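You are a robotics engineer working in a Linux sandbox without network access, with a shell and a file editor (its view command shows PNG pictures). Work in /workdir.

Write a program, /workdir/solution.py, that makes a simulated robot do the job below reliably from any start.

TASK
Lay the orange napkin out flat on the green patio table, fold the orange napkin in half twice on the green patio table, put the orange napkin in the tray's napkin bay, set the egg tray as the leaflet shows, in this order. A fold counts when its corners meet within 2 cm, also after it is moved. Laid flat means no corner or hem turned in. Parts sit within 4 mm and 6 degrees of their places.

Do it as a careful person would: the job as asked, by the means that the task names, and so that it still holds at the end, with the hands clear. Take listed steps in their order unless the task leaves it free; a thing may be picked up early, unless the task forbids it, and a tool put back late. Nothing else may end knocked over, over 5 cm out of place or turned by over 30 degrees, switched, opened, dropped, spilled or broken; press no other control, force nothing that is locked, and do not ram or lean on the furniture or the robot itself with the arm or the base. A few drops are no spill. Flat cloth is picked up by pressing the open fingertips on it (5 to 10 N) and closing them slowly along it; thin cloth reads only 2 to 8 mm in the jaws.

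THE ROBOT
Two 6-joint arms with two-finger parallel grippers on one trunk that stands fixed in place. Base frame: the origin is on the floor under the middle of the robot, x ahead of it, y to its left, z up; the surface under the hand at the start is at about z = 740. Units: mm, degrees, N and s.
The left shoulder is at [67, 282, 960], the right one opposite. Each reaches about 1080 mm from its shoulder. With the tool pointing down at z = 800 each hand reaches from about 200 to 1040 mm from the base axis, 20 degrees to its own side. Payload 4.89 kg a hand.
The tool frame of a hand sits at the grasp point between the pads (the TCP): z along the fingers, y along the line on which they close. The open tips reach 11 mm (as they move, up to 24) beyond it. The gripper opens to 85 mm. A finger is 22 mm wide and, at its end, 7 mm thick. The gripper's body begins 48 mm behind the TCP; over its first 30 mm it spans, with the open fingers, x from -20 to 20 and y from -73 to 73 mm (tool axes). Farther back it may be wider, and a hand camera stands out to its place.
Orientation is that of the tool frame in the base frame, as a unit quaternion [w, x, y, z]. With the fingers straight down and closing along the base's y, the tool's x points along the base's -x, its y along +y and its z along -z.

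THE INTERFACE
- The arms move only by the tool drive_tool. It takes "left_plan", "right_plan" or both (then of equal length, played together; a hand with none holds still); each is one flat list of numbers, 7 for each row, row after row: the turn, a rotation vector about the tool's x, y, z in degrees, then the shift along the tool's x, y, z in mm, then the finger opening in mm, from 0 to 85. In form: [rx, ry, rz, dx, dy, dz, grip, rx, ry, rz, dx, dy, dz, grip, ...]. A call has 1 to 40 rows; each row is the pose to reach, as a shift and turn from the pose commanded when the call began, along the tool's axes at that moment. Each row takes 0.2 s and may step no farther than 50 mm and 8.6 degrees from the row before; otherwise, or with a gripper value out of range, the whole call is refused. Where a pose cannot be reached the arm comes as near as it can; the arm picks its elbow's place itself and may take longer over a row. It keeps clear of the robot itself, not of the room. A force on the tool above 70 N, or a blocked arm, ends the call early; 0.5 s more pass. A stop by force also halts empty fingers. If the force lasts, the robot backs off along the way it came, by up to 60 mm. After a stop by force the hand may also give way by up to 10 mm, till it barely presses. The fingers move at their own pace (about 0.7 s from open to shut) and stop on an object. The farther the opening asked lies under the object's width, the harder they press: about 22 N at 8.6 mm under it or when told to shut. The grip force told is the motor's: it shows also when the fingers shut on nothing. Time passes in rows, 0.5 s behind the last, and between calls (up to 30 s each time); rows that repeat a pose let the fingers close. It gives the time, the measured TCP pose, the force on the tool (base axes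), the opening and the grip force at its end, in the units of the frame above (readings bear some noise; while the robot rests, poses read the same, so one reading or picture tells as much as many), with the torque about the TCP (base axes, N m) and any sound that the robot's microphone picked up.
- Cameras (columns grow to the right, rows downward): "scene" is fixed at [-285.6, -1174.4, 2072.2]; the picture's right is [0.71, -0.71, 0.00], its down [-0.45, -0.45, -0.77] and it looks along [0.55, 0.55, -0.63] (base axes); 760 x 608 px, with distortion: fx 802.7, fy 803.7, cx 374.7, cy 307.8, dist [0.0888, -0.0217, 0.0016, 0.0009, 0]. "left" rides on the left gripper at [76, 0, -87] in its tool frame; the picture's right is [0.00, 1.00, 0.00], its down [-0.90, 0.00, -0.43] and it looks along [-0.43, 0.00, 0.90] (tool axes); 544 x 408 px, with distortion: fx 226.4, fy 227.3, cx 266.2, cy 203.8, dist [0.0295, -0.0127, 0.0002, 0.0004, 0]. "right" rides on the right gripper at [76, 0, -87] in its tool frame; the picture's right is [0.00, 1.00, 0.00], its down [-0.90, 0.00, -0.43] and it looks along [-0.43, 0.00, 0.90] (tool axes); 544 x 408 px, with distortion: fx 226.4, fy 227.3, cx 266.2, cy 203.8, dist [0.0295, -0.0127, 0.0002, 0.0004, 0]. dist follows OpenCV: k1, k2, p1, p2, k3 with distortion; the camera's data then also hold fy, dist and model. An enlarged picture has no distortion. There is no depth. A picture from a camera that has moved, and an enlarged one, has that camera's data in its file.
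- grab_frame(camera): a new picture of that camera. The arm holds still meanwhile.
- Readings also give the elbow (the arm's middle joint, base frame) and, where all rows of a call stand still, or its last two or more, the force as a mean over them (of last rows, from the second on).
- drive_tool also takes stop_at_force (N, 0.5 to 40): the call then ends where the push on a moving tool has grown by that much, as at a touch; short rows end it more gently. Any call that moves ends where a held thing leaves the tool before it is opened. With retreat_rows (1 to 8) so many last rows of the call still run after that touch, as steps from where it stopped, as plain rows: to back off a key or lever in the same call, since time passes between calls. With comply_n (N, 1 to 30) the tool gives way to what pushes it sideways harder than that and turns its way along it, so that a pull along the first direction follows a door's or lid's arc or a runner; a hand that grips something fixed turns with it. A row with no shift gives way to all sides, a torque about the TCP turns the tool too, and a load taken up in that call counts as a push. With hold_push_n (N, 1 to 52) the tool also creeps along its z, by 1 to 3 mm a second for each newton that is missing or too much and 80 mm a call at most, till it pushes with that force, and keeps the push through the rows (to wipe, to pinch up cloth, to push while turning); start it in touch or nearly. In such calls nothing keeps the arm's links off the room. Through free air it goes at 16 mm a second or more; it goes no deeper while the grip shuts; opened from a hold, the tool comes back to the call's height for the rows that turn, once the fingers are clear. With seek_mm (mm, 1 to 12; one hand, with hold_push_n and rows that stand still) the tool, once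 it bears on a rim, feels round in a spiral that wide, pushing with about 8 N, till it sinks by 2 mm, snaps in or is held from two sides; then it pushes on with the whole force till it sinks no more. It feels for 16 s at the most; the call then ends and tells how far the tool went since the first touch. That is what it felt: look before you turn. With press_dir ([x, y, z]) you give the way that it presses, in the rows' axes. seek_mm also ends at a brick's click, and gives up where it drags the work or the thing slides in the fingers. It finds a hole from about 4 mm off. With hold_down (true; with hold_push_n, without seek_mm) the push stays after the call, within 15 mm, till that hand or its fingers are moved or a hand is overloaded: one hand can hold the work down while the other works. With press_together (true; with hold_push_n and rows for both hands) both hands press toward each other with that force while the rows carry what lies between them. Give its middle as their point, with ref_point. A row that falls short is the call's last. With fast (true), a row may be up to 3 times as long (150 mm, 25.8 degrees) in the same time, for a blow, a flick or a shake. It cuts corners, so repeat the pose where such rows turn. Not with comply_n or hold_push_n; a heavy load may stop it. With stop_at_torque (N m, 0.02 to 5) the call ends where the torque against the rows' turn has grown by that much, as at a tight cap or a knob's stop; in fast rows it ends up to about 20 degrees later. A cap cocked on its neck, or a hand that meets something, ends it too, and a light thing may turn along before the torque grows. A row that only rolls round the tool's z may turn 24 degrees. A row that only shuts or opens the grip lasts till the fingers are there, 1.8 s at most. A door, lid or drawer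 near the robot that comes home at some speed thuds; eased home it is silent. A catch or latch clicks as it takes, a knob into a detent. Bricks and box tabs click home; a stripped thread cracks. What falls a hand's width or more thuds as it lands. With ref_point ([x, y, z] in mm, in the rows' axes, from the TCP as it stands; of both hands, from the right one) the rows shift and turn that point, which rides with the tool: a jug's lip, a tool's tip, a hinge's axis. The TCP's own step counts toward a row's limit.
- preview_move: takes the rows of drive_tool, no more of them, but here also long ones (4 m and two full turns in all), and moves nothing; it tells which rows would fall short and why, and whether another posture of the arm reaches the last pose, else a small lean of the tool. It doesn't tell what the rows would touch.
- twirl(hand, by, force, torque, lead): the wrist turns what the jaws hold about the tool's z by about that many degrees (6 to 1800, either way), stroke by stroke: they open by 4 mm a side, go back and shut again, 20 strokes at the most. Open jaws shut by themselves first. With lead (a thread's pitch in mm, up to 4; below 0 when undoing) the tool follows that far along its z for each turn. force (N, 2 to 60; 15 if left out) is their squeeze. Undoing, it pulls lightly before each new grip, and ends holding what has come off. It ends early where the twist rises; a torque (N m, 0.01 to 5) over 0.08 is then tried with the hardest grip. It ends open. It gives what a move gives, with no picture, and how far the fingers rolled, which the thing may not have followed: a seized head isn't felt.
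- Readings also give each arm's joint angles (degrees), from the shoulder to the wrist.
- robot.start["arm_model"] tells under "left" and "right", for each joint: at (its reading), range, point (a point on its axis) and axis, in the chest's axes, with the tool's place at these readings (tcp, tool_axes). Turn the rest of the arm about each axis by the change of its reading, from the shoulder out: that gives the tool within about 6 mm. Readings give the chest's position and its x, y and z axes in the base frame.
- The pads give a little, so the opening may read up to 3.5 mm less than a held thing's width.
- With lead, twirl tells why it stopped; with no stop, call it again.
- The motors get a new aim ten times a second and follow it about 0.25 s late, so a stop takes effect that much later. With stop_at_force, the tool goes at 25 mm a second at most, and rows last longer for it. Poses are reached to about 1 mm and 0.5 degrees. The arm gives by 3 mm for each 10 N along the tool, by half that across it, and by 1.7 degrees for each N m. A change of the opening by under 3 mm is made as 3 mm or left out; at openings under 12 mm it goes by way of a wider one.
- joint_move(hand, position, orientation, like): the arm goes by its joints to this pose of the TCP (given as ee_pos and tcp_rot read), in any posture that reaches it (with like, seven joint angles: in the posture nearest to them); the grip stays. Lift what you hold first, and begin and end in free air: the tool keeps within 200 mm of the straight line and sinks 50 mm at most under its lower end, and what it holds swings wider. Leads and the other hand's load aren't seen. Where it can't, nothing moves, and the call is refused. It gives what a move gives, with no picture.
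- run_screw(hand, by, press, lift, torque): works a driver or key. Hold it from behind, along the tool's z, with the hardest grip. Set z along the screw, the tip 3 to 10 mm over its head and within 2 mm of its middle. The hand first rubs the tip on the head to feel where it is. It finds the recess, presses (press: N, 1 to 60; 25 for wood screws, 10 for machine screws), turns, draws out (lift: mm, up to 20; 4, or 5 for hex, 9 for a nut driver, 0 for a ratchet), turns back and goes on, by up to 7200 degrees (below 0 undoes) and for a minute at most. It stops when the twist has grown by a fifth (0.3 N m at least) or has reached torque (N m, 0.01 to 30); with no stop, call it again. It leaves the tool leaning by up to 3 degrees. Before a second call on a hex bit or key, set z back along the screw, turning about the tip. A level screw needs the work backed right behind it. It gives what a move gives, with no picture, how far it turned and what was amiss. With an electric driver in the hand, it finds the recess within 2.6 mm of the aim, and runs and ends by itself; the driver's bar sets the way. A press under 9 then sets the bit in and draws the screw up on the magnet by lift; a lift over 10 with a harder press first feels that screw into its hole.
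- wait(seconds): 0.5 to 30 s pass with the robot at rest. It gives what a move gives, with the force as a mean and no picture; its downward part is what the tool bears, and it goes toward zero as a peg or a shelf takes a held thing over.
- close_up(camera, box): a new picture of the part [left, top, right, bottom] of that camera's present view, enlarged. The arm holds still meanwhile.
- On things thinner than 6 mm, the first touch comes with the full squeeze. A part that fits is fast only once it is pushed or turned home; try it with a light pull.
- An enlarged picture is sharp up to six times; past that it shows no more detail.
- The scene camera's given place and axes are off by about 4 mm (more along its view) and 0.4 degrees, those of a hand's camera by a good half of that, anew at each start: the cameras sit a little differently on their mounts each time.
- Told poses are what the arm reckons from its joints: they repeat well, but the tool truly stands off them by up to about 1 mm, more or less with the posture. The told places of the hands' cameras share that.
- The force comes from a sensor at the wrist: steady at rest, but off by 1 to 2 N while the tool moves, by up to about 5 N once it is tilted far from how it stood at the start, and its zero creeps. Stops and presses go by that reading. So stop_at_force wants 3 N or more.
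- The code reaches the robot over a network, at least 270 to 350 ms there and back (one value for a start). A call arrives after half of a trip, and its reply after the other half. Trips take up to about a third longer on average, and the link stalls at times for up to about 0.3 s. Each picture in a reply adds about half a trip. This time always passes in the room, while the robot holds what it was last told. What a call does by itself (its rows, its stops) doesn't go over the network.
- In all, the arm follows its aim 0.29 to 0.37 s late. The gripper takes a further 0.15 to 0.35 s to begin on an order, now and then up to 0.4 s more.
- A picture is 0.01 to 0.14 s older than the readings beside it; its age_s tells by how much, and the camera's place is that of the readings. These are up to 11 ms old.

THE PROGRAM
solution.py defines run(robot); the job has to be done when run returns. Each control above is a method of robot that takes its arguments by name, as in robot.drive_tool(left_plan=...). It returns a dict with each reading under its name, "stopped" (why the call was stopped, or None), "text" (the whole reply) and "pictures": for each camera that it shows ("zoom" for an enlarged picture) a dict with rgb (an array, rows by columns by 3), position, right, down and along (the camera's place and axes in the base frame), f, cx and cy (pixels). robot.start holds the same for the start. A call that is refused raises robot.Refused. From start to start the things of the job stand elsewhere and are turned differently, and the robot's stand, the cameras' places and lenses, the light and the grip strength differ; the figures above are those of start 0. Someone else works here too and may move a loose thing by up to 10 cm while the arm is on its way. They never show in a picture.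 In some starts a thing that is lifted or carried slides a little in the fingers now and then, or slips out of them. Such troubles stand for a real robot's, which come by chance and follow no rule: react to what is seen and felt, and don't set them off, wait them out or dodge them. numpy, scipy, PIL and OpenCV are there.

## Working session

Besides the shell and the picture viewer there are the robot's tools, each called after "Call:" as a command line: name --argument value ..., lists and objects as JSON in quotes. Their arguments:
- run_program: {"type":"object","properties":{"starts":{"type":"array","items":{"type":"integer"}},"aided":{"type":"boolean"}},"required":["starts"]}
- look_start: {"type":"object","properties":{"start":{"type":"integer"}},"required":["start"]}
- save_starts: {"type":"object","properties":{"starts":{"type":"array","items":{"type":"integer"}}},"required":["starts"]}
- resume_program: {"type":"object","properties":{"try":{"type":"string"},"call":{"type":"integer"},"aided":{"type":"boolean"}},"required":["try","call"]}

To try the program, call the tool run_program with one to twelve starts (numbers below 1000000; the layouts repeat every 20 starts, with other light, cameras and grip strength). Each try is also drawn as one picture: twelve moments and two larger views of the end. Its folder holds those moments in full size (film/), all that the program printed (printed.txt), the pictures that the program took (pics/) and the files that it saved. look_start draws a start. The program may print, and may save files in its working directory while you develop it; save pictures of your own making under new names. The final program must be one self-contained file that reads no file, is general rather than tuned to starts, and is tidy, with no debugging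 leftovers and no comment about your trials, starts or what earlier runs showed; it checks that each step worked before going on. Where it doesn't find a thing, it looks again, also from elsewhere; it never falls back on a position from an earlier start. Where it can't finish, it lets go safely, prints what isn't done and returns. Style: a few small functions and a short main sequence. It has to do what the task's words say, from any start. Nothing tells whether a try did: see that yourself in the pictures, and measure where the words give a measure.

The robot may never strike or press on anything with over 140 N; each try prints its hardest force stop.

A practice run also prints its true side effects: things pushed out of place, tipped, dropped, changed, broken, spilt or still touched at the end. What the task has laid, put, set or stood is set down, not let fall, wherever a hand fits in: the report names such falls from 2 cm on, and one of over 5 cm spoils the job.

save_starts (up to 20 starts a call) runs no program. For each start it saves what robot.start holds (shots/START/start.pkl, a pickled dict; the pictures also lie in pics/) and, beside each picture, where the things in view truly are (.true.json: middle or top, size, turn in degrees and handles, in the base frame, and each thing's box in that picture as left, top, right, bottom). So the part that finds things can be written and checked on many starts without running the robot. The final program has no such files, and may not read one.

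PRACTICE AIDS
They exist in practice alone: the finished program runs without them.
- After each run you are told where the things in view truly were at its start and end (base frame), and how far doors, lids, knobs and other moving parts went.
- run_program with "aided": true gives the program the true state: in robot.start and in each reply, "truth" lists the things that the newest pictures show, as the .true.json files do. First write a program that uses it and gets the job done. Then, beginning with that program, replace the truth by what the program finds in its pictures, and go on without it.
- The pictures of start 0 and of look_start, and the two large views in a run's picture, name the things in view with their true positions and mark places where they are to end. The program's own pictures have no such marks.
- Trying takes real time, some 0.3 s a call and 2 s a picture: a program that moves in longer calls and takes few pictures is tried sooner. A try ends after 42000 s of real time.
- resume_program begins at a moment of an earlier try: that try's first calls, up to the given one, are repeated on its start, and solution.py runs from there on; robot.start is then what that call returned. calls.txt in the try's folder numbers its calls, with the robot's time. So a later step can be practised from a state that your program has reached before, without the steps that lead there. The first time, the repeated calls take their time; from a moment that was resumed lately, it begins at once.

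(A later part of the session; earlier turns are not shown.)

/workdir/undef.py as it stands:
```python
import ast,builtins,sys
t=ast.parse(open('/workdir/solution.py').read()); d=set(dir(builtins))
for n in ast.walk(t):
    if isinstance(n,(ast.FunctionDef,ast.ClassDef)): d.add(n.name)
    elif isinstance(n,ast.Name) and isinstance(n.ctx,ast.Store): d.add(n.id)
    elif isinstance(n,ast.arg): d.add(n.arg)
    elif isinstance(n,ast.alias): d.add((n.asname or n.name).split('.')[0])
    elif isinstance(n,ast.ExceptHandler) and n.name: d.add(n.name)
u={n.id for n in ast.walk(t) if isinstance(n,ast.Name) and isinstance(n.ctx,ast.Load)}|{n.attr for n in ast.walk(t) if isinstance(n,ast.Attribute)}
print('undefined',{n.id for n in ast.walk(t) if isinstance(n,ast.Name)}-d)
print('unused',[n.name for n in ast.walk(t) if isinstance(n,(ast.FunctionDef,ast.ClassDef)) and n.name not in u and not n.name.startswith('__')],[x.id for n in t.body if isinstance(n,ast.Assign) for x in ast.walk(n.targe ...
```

View /workdir/v/a.png

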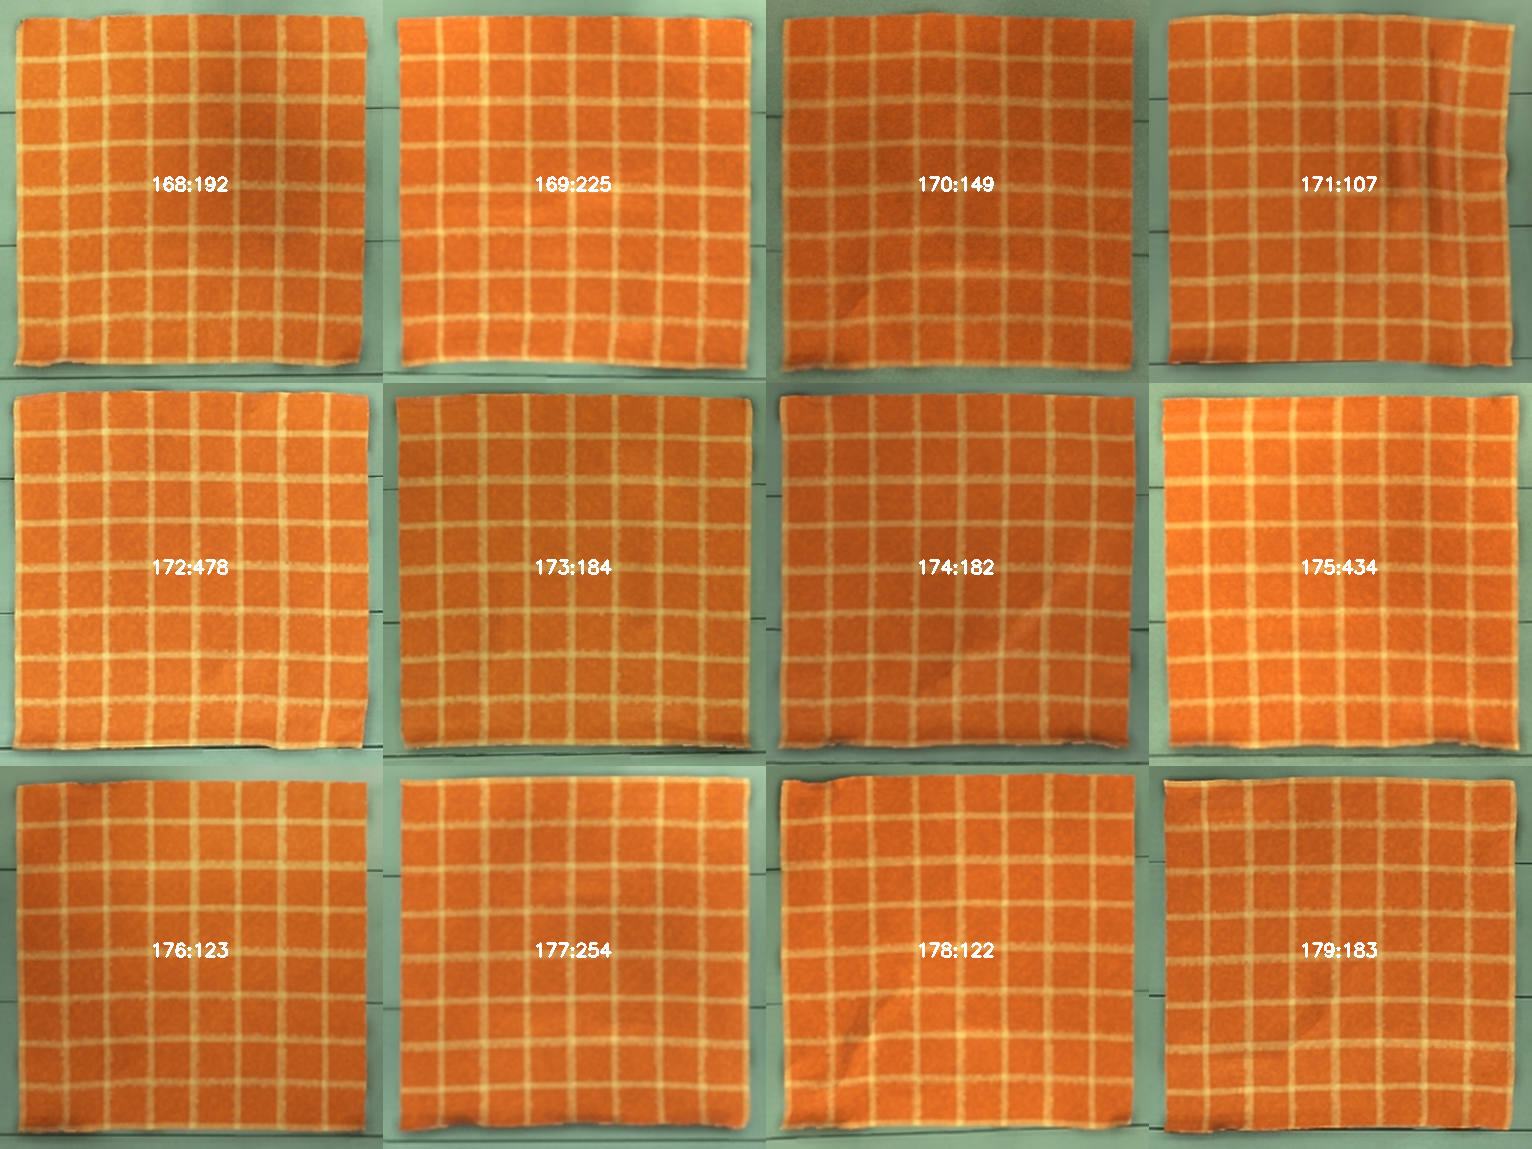

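```bash
cd /workdir && cat pm.py; ls -lt v | head -5; ls runs/062_start178; ls runs/062_start178/pics | tail -24; ls runs/062_start178/film
```

```text
#!/usr/bin/env python
"""pm.py OUT cols width RUNDIR:from:to[:step] ...: montage of a run's own pictures (by picture number)"""
import sys,glob,cv2,numpy as np,os
out,cols,w=sys.argv[1],int(sys.argv[2]),int(sys.argv[3]); T=[]
for a in sys.argv[4:]:
    p=a.split(':'); fs=sorted(glob.glob(f'/workdir/runs/{p[0]}/pics/*.png'),key=lambda f:int(os.path.basename(f).split('_')[0]))
    lo=int(p[1]); hi=int(p[2]) if len(p)>2 else lo
    fs=(fs[lo:hi or None] if len(p)>2 else [fs[lo]]) if lo<0 else [f for f in fs if lo<=int(os.path.basename(f).split('_')[0])<=hi]
    for f in fs:
        im=cv2.imread(f); s=min(w/im.shape[1],0.8*w/im.shape[0]); im=cv2.resize(im,None,fx=s,fy=s,interpolation=cv2.INTER_AREA)
        t=np.zeros((int(0.8*w)+1,w+1,3),np.uint8); t[:im.shape[0],:im.shape[1]]=im
        cv2.putText(t,p[0].split('start')[1]+':'+os.path.basename(f).split('_')[0],(2,14),0,0.5,(255,255,255),1); T.append(t)
T+= [T[0]*0]*(-len(T)%cols)
if os.path.exists(out): os.remove(out)
cv2.imwrite(out,np.vstack([np.hstack(T[i:i+cols]) for i in range(0,len(T),cols)]))
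total 17884
-rw-r--r-- 1 agent agent 2447542 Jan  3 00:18 a.png
-rw-r--r-- 1 agent agent    4764 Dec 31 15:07 d_fold_old.py
-rw-r--r-- 1 agent agent   11191 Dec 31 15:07 c_cloth_old.py
-rw-r--r-- 1 agent agent  913348 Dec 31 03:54 hand1.jpg
calls.txt
film
film.png
pics
printed.txt
solution.py
395_zoom.json
395_zoom.png
397_zoom.json
397_zoom.png
399_zoom.json
399_zoom.png
401_zoom.json
401_zoom.png
403_zoom.json
403_zoom.png
413_zoom.json
413_zoom.png
415_zoom.json
415_zoom.png
426_zoom.json
426_zoom.png
428_zoom.json
428_zoom.png
437_zoom.json
437_zoom.png
439_zoom.json
439_zoom.png
450_zoom.json
450_zoom.png
00_0s.png
01_41s.png
02_78s.png
03_119s.png
04_177s.png
05_252s.png
06_317s.png
07_444s.png
08_614s.png
09_759s.png
10_891s.png
11_1001s.png
```

```bash
cd /workdir && ./pm.py v/a.png 7 220 062_start178:-28:0 && ls -l v/a.png
```

```text
-rw-r--r-- 1 agent agent 1264906 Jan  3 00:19 v/a.png
```

View /workdir/v/a.png

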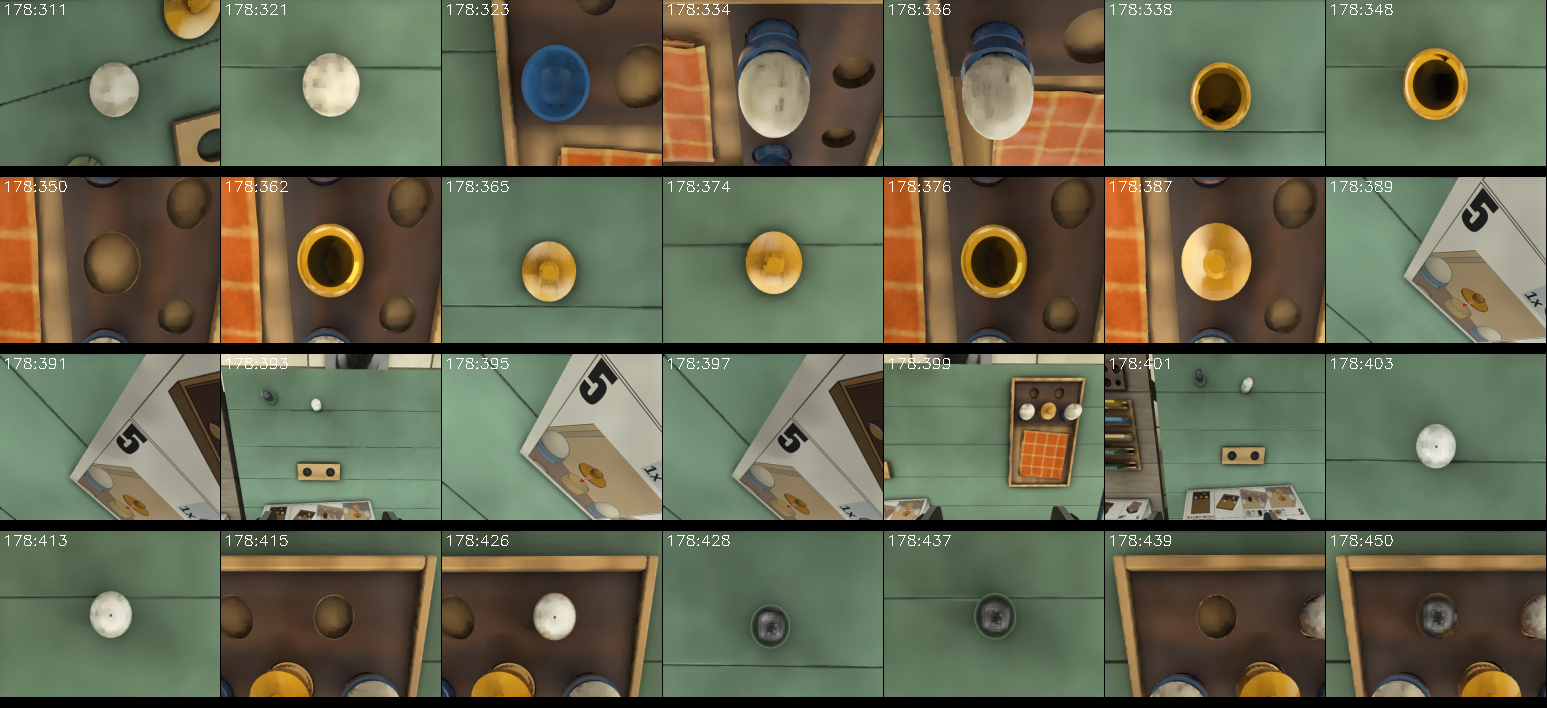

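View /workdir/runs/062_start178/film.png

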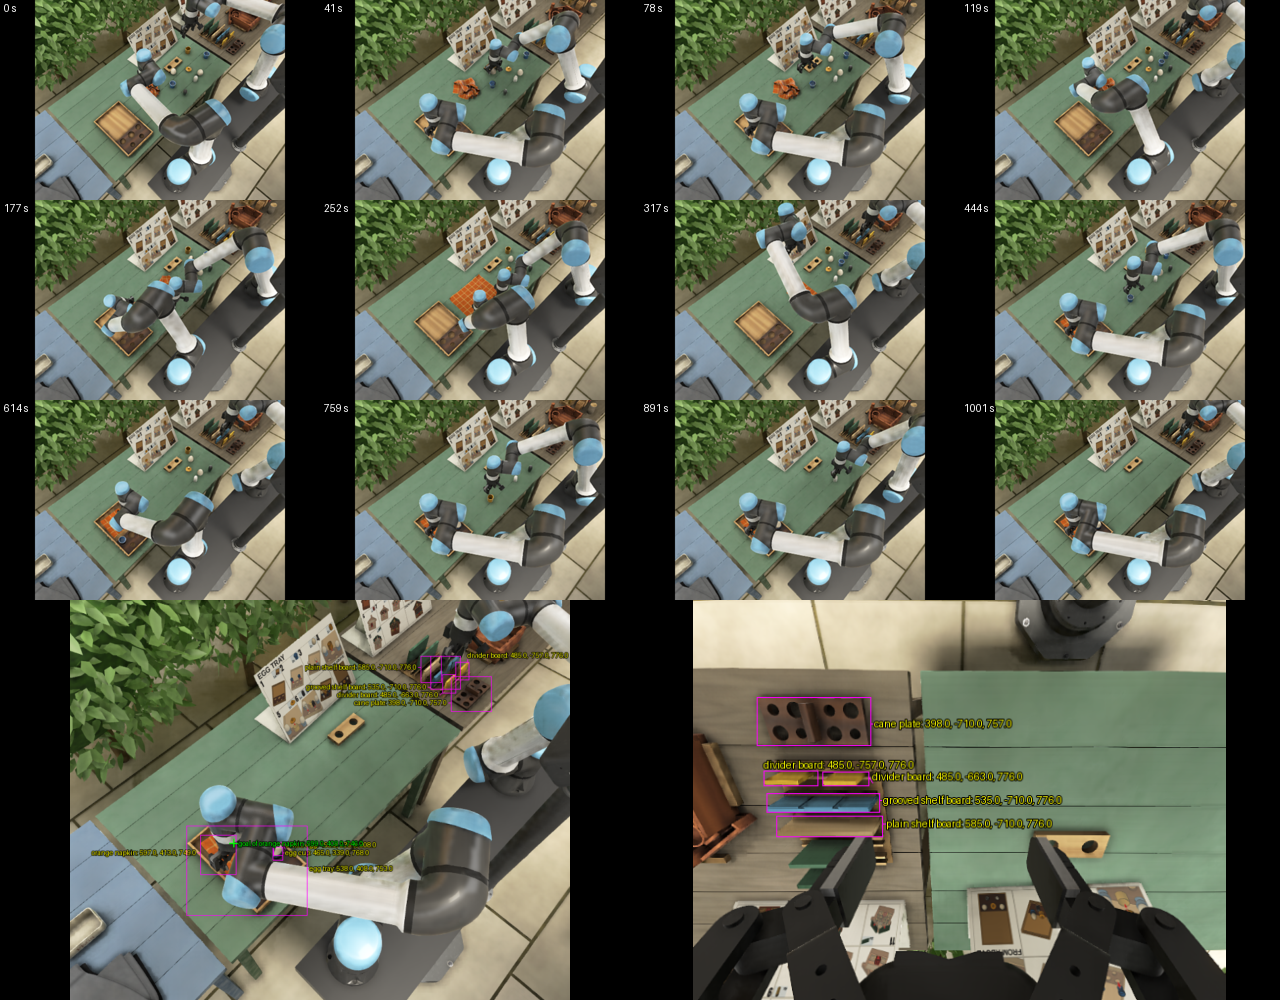

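```bash
cd /workdir && grep -n "lying\|toppl\|upright" solution.py | head -40; for d in runs/062_start*; do echo $d $(wc -l < $d/calls.txt) $(tail -1 $d/calls.txt | cut -c1-80); done; sed -n 1,5p runs/062_start177/calls.txt | cut -c1-200
```

```text
282:    upright = tool(yaw, math.degrees(math.atan2(free[0], free[2])), yaw)
285:        rotation = Rotation.align_vectors([unit(target - eye)], [upright.apply(free)])[0] * upright
1095:    """How a part of this colour may rest along an outline. A lying honey pot's ends look alike: the left one counts as its top."""
1292:def upright(thing):
1300:    return site.free_spot(thing, np.array([site.front + 130, site.lane - 50]), 80 if upright(thing) else 110, between)
1311:    """Find a part and make it ready for the left hand: in its reach and, unless it is an egg, upright."""
1315:        hemmed_in = not upright(thing) and site.room(thing.xy, thing) < 90
1319:        elif upright(thing) or name == "egg":
1354:    """The exact place of a part that should stand upright at this place and height, or None."""
runs/062_start168 423 423 1122.5 s drive_tool
runs/062_start169 426 426 1141.1 s drive_tool
runs/062_start170 355 355 927.7 s drive_tool
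runs/062_start171 344 344 898.3 s drive_tool
runs/062_start172 675 675 1925.6 s drive_tool
runs/062_start173 402 402 1102.0 s drive_tool
runs/062_start174 391 391 1031.3 s drive_tool
runs/062_start175 640 640 1745.2 s drive_tool
runs/062_start176 365 365 953.8 s drive_tool
runs/062_start177 502 502 1281.6 s drive_tool
runs/062_start178 396 396 1001.0 s drive_tool
runs/062_start179 397 397 1052.4 s drive_tool
1 2.5 s drive_tool
2 2.7 s grab_frame
3 5.1 s drive_tool
4 5.4 s grab_frame
5 9.1 s drive_tool
```

```bash
cd /workdir && ./pm.py v/a.png 18 100 062_start168:-54:0 062_start169:-54:0 062_start170:-54:0 062_start171:-54:0 062_start172:-54:0 062_start173:-54:0 && ./pm.py v/b.png 18 100 062_start174:-54:0 062_start175:-54:0 062_start176:-54:0 062_start177:-54:0 062_start178:-54:0 062_start179:-54:0; ls -l v/*.png
```

```text
-rw-r--r-- 1 agent agent 4088015 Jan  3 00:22 v/a.png
-rw-r--r-- 1 agent agent 4015096 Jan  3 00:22 v/b.png
-rw-r--r-- 1 agent agent 2935729 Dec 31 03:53 v/scene0.png
-rw-r--r-- 1 agent agent 2677998 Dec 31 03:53 v/scene1.png
-rw-r--r-- 1 agent agent 2949498 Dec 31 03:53 v/scene2.png
-rw-r--r-- 1 agent agent 2939173 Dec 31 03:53 v/scene3.png
-rw-r--r-- 1 agent agent 2542150 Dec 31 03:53 v/scene4.png
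```

View /workdir/v/a.png

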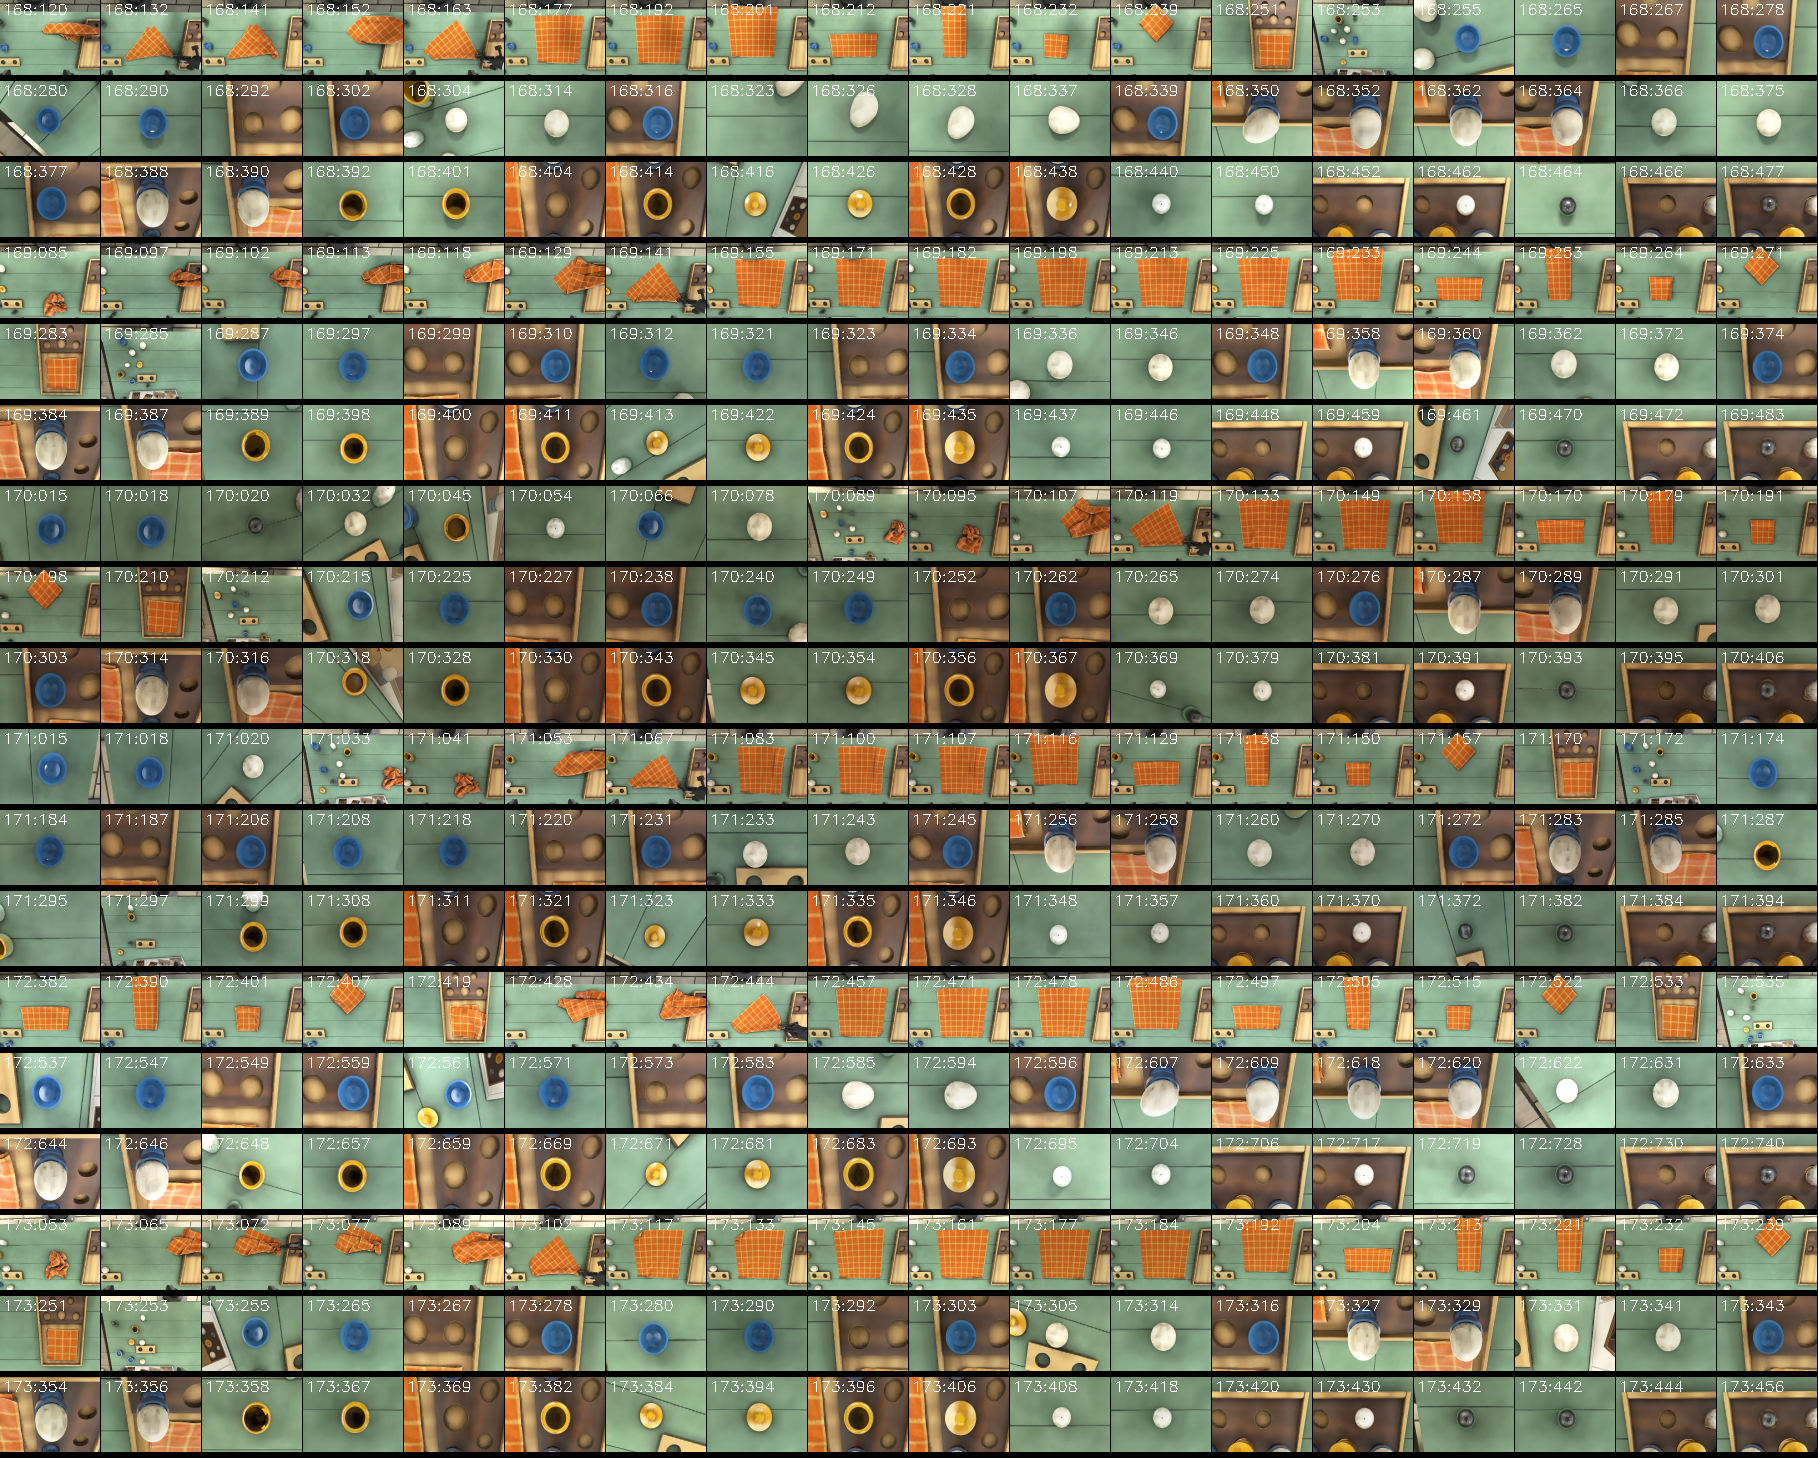

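View /workdir/v/b.png

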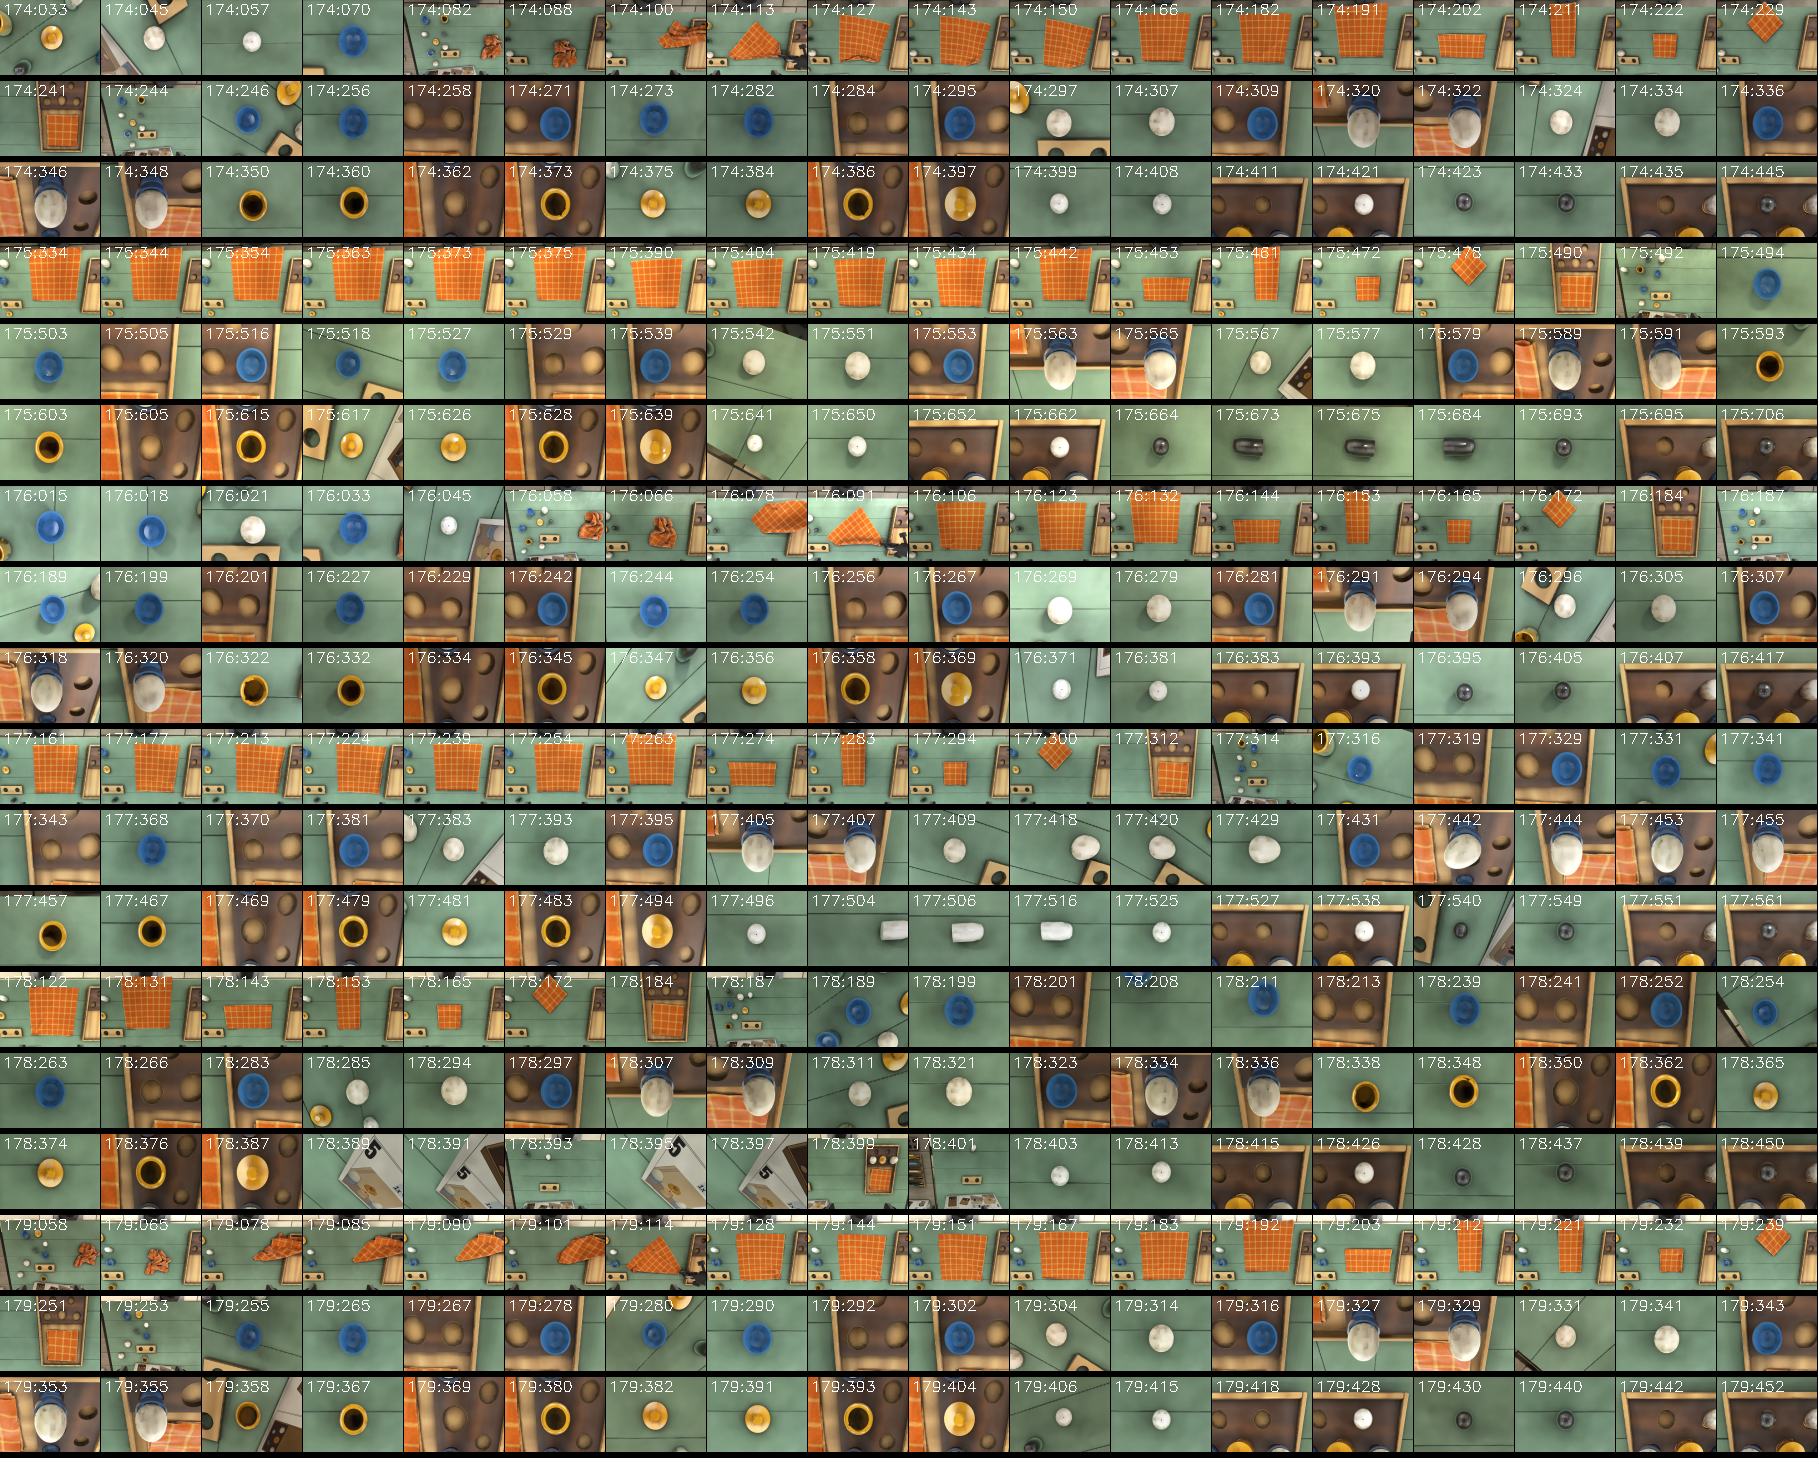

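```bash
cd /workdir && for d in runs/062_start*; do echo "== $d printed: $(wc -c < $d/printed.txt)"; grep -vE '^[0-9]+ [0-9.]+ s [a-z_]+$' $d/calls.txt | cut -c1-160 | awk '{ $1=""; $2=""; $3=""; print }' | sed 's/[0-9.]\+/N/g' | sort | uniq -c; cmp -s $d/solution.py solution.py && echo same-file; done; wc solution.py; python undef.py; grep -nE "open\(|truth|imwrite|pickle|start ?[0-9]|TODO|debug" solution.py | head; sed -n 1285,1440p solution.py
```

```text
== runs/062_start168 printed: 0
same-file
== runs/062_start169 printed: 0
same-file
== runs/062_start170 printed: 0
same-file
== runs/062_start171 printed: 0
same-file
== runs/062_start172 printed: 0
same-file
== runs/062_start173 printed: 0
same-file
== runs/062_start174 printed: 0
same-file
== runs/062_start175 printed: 0
same-file
== runs/062_start176 printed: 0
same-file
== runs/062_start177 printed: 0
same-file
== runs/062_start178 printed: 0
same-file
== runs/062_start179 printed: 0
same-file
 1466 10128 75791 solution.py
undefined set()
unused [] []
            if examine(arms, site, RIGHT, thing) is None:
                strangers.append(noted)
                break
            shift_part(arms, site, RIGHT, thing, site.free_spot(thing, thing.xy, 62, aside))
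    raise Unfinished("there is no room for the napkin")


def upright(thing):
    return thing.kind is KINDS[thing.name] and not thing.tilt


def handy_spot(site, thing):
    """A roomy spot in the middle of the table, which both hands reach."""
    def between(xy):
        return hand_for(xy) == LEFT and spare_reach(RIGHT, at(xy, 830)) > 30
    return site.free_spot(thing, np.array([site.front + 130, site.lane - 50]), 80 if upright(thing) else 110, between)


def make_room(arms, site, hand, thing):
    """Move away the loose parts that stand so near to a thing that they may be in the fingers' way."""
    for other in site.things:
        if other is not thing and not other.placed and dist(other.xy, thing.xy) < 75 and examine(arms, site, hand, other) is not None:
            shift_part(arms, site, hand, other, handy_spot(site, other))


def fetch(arms, site, name):
    """Find a part and make it ready for the left hand: in its reach and, unless it is an egg, upright."""
    for _ in range(10):
        hand, thing = find_part(arms, site, name)
        askew = thing.tilt and abs(wrapped(thing.toward - 90)) > 30
        hemmed_in = not upright(thing) and site.room(thing.xy, thing) < 90
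        if hand == RIGHT or askew or hemmed_in or site.tray.covers(thing.xy):
            if not shift_part(arms, site, hand, thing, handy_spot(site, thing)):
                make_room(arms, site, hand, thing)
        elif upright(thing) or name == "egg":
            return thing
        else:
            (stand_up if thing.tilt else lay_down)(arms, site, thing)
    raise Unfinished(f"the {name} could not be picked up")


def see_hole(arms, site, hole, yaw):
    """The exact place of an empty hole, by the edges of its mouth and of its floor, or None."""
    *offset, radius = HOLES[hole]
    xy, score = site.tray.spot(offset), 0
    view = look_down(arms, LEFT, xy, yaw)
    for z in (INSERT_Z, TRAY_FLOOR_Z):
        plan = Map(view, xy - 40, xy + 40, z, 0.2)
        image = np.dstack([plan.red, plan.blue, 0.4 * plan.light])
        for turn in range(0, 360, 5):
            inner, outer = (np.round(140 + r * direction(turn) / 0.2).astype(int) for r in (radius - 0.5, radius + 0.5))
            step = image[inner[0]:, inner[1]:][:121, :121] - image[outer[0]:, outer[1]:][:121, :121]
            score = score + np.minimum(np.linalg.norm(step, axis=2), 0.15)
    found = plan.xy[140:261, 140:261].reshape(-1, 2)[cv2.GaussianBlur(score, (0, 0), 1).argmax()]
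    if score.max() < 2.6 * np.median(score):
        return None
    site.tray = Tray(found, heading(site.tray.axes[0]), offset)
    return found


def calibrate_left(arms, site):
    for _ in range(3):
        if calibrate(arms, LEFT, lambda yaw: see_hole(arms, site, "middle", yaw)):
            return
        site.tray = find_tray(arms)[0]
    raise Unfinished("the tray's holes are not to be seen")


def see_placed(arms, name, xy, foot, yaw):
    """The exact place of a part that should stand upright at this place and height, or None."""
    kind, view = KINDS[name], look_down(arms, LEFT, xy, yaw)
    values, share = fit(view, lambda v: kind.body(v[:2], v[2]), (*xy, foot), (4, 2, 1.2))
    top = Map(view, xy - 8, xy + 8, foot + 35)
    if COLOURS[kind.colour][2](top).mean() < 0.3 or kind.colour == "ochre" and (np.median(top.light) < -0.8) != (name == "honey"):
        return None
    if kind.colour == "dark":  # its outline hardly shows against the insert
        return xy if share > 0.25 and dist(values, xy) < 7 else None
    return values[:2] if share > 0.35 and dist(values, xy) < 4 and abs(values[2] - foot) < 21 else None


def see_lean(arms, egg):
    """Measure from two sides how an egg leans in its cup. Gives whether it is there."""
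    kind, mount = KINDS["egg"], arms.mount[LEFT]
    point, lean = at(egg.xy, egg.floor + kind.grip), egg.tilt * direction(egg.toward)
    for yaw in (90, 0):
        rotation, side = tool(yaw, 20, yaw), direction(yaw + 90)
        arms.go(LEFT, point - rotation.apply(mount["position"] + 210 * mount["along"]), rotation, OPEN)
        view = arms.picture(LEFT, box_points(egg.xy - 55, egg.xy + 55, point[2]))
        values, share = fit(view, lambda v: kind.tilted(lean + v[3] * side) + v[:3], (*point, 0), (5, 3, 1.5, 1.2))
        if share < 0.45 or dist(values, point) > 12:
            return False
        lean = lean + values[3] * side
    egg.tilt, egg.toward = np.linalg.norm(lean), heading(lean)
    return True


def straighten(arms, egg):
    """Turn an egg in its cup, grip by grip, till it stands straight. Gives whether it does."""
    kind = KINDS["egg"]
    for _ in range(6):
        if not see_lean(arms, egg):
            return False
        if egg.tilt < 3.5:
            return True
        yaw = (egg.toward + 90) % 180 - 90
        half = min(egg.tilt / 2, 26) * round(direction(yaw) @ direction(egg.toward))
        if pick(arms, LEFT, egg, yaw, -half):
            point = at(egg.xy, egg.floor + kind.grip)
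            arms.move(*({LEFT: hold_pose(kind, point + 10 * UP, yaw, lean)} for lean in (-half, half)), step=10)
            lower(arms, LEFT, kind, point, yaw, half, 2)
            withdraw(arms, LEFT, kind.width + 12)
            egg.tilt -= 2 * abs(half)
    return False


def seat(arms, kind, point, yaw, lean):
    """Lower the held part home; where it meets a rim, lift it and try a little aside. Gives whether it went in."""
    for shift in [(0, 0)] + [1.3 * direction(turn) for turn in (0, 180, 120, 300, 240, 60)]:
        arms.go(LEFT, *hold_pose(kind, point + at(shift, 16), yaw, lean))
        short = lower(arms, LEFT, kind, point + at(shift, 0), yaw, lean)
        if short < 5:
            return True
    return False


def set_part(arms, site, name, hole, rise, yaw, under):
    """Set one part into its hole, or onto the part that is in that hole. Gives the part."""
    kind, foot = KINDS[name], TRAY_FLOOR_Z + rise
    for _ in range(6):
        thing = fetch(arms, site, name)
        xy = see_placed(arms, under.name, site.tray.spot(HOLES[hole][:2]), TRAY_FLOOR_Z, yaw) if under else see_hole(arms, site, hole, yaw)
        if xy is None:
            site.tray = find_tray(arms)[0]
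            continue
        grasp, lean = ((thing.toward, -38), 26) if thing.tilt else (best_grasp(site, LEFT, thing, thing.xy)[:1], 0)
        point = at(xy, foot + kind.grip)
        if not pick(arms, LEFT, thing, *grasp):
            continue
        if not (carry(arms, site, LEFT, thing, point, yaw, lean) and seat(arms, kind, point, yaw, lean)):
            put_down(arms, site, LEFT, thing, handy_spot(site, thing), thing.tilt, grasp[0], -38 if thing.tilt else 0)
            continue
        withdraw(arms, LEFT, kind.width + 12)
        thing.xy, thing.floor, thing.tilt, thing.toward = xy, foot, max(thing.tilt - 64, 0), yaw
        if straighten(arms, thing) if name == "egg" else see_placed(arms, name, xy, foot, yaw) is not None:
            thing.placed, thing.top = True, foot + kind.height
            return thing
    raise Unfinished(f"the {name} is not in its place")


def set_tray(arms, site):
    site.survey(arms, RIGHT)
    holes = {}
    for name, hole, rise, yaw in LEAFLET:
        holes[hole] = set_part(arms, site, name, hole, rise, yaw, holes.get(hole))
```

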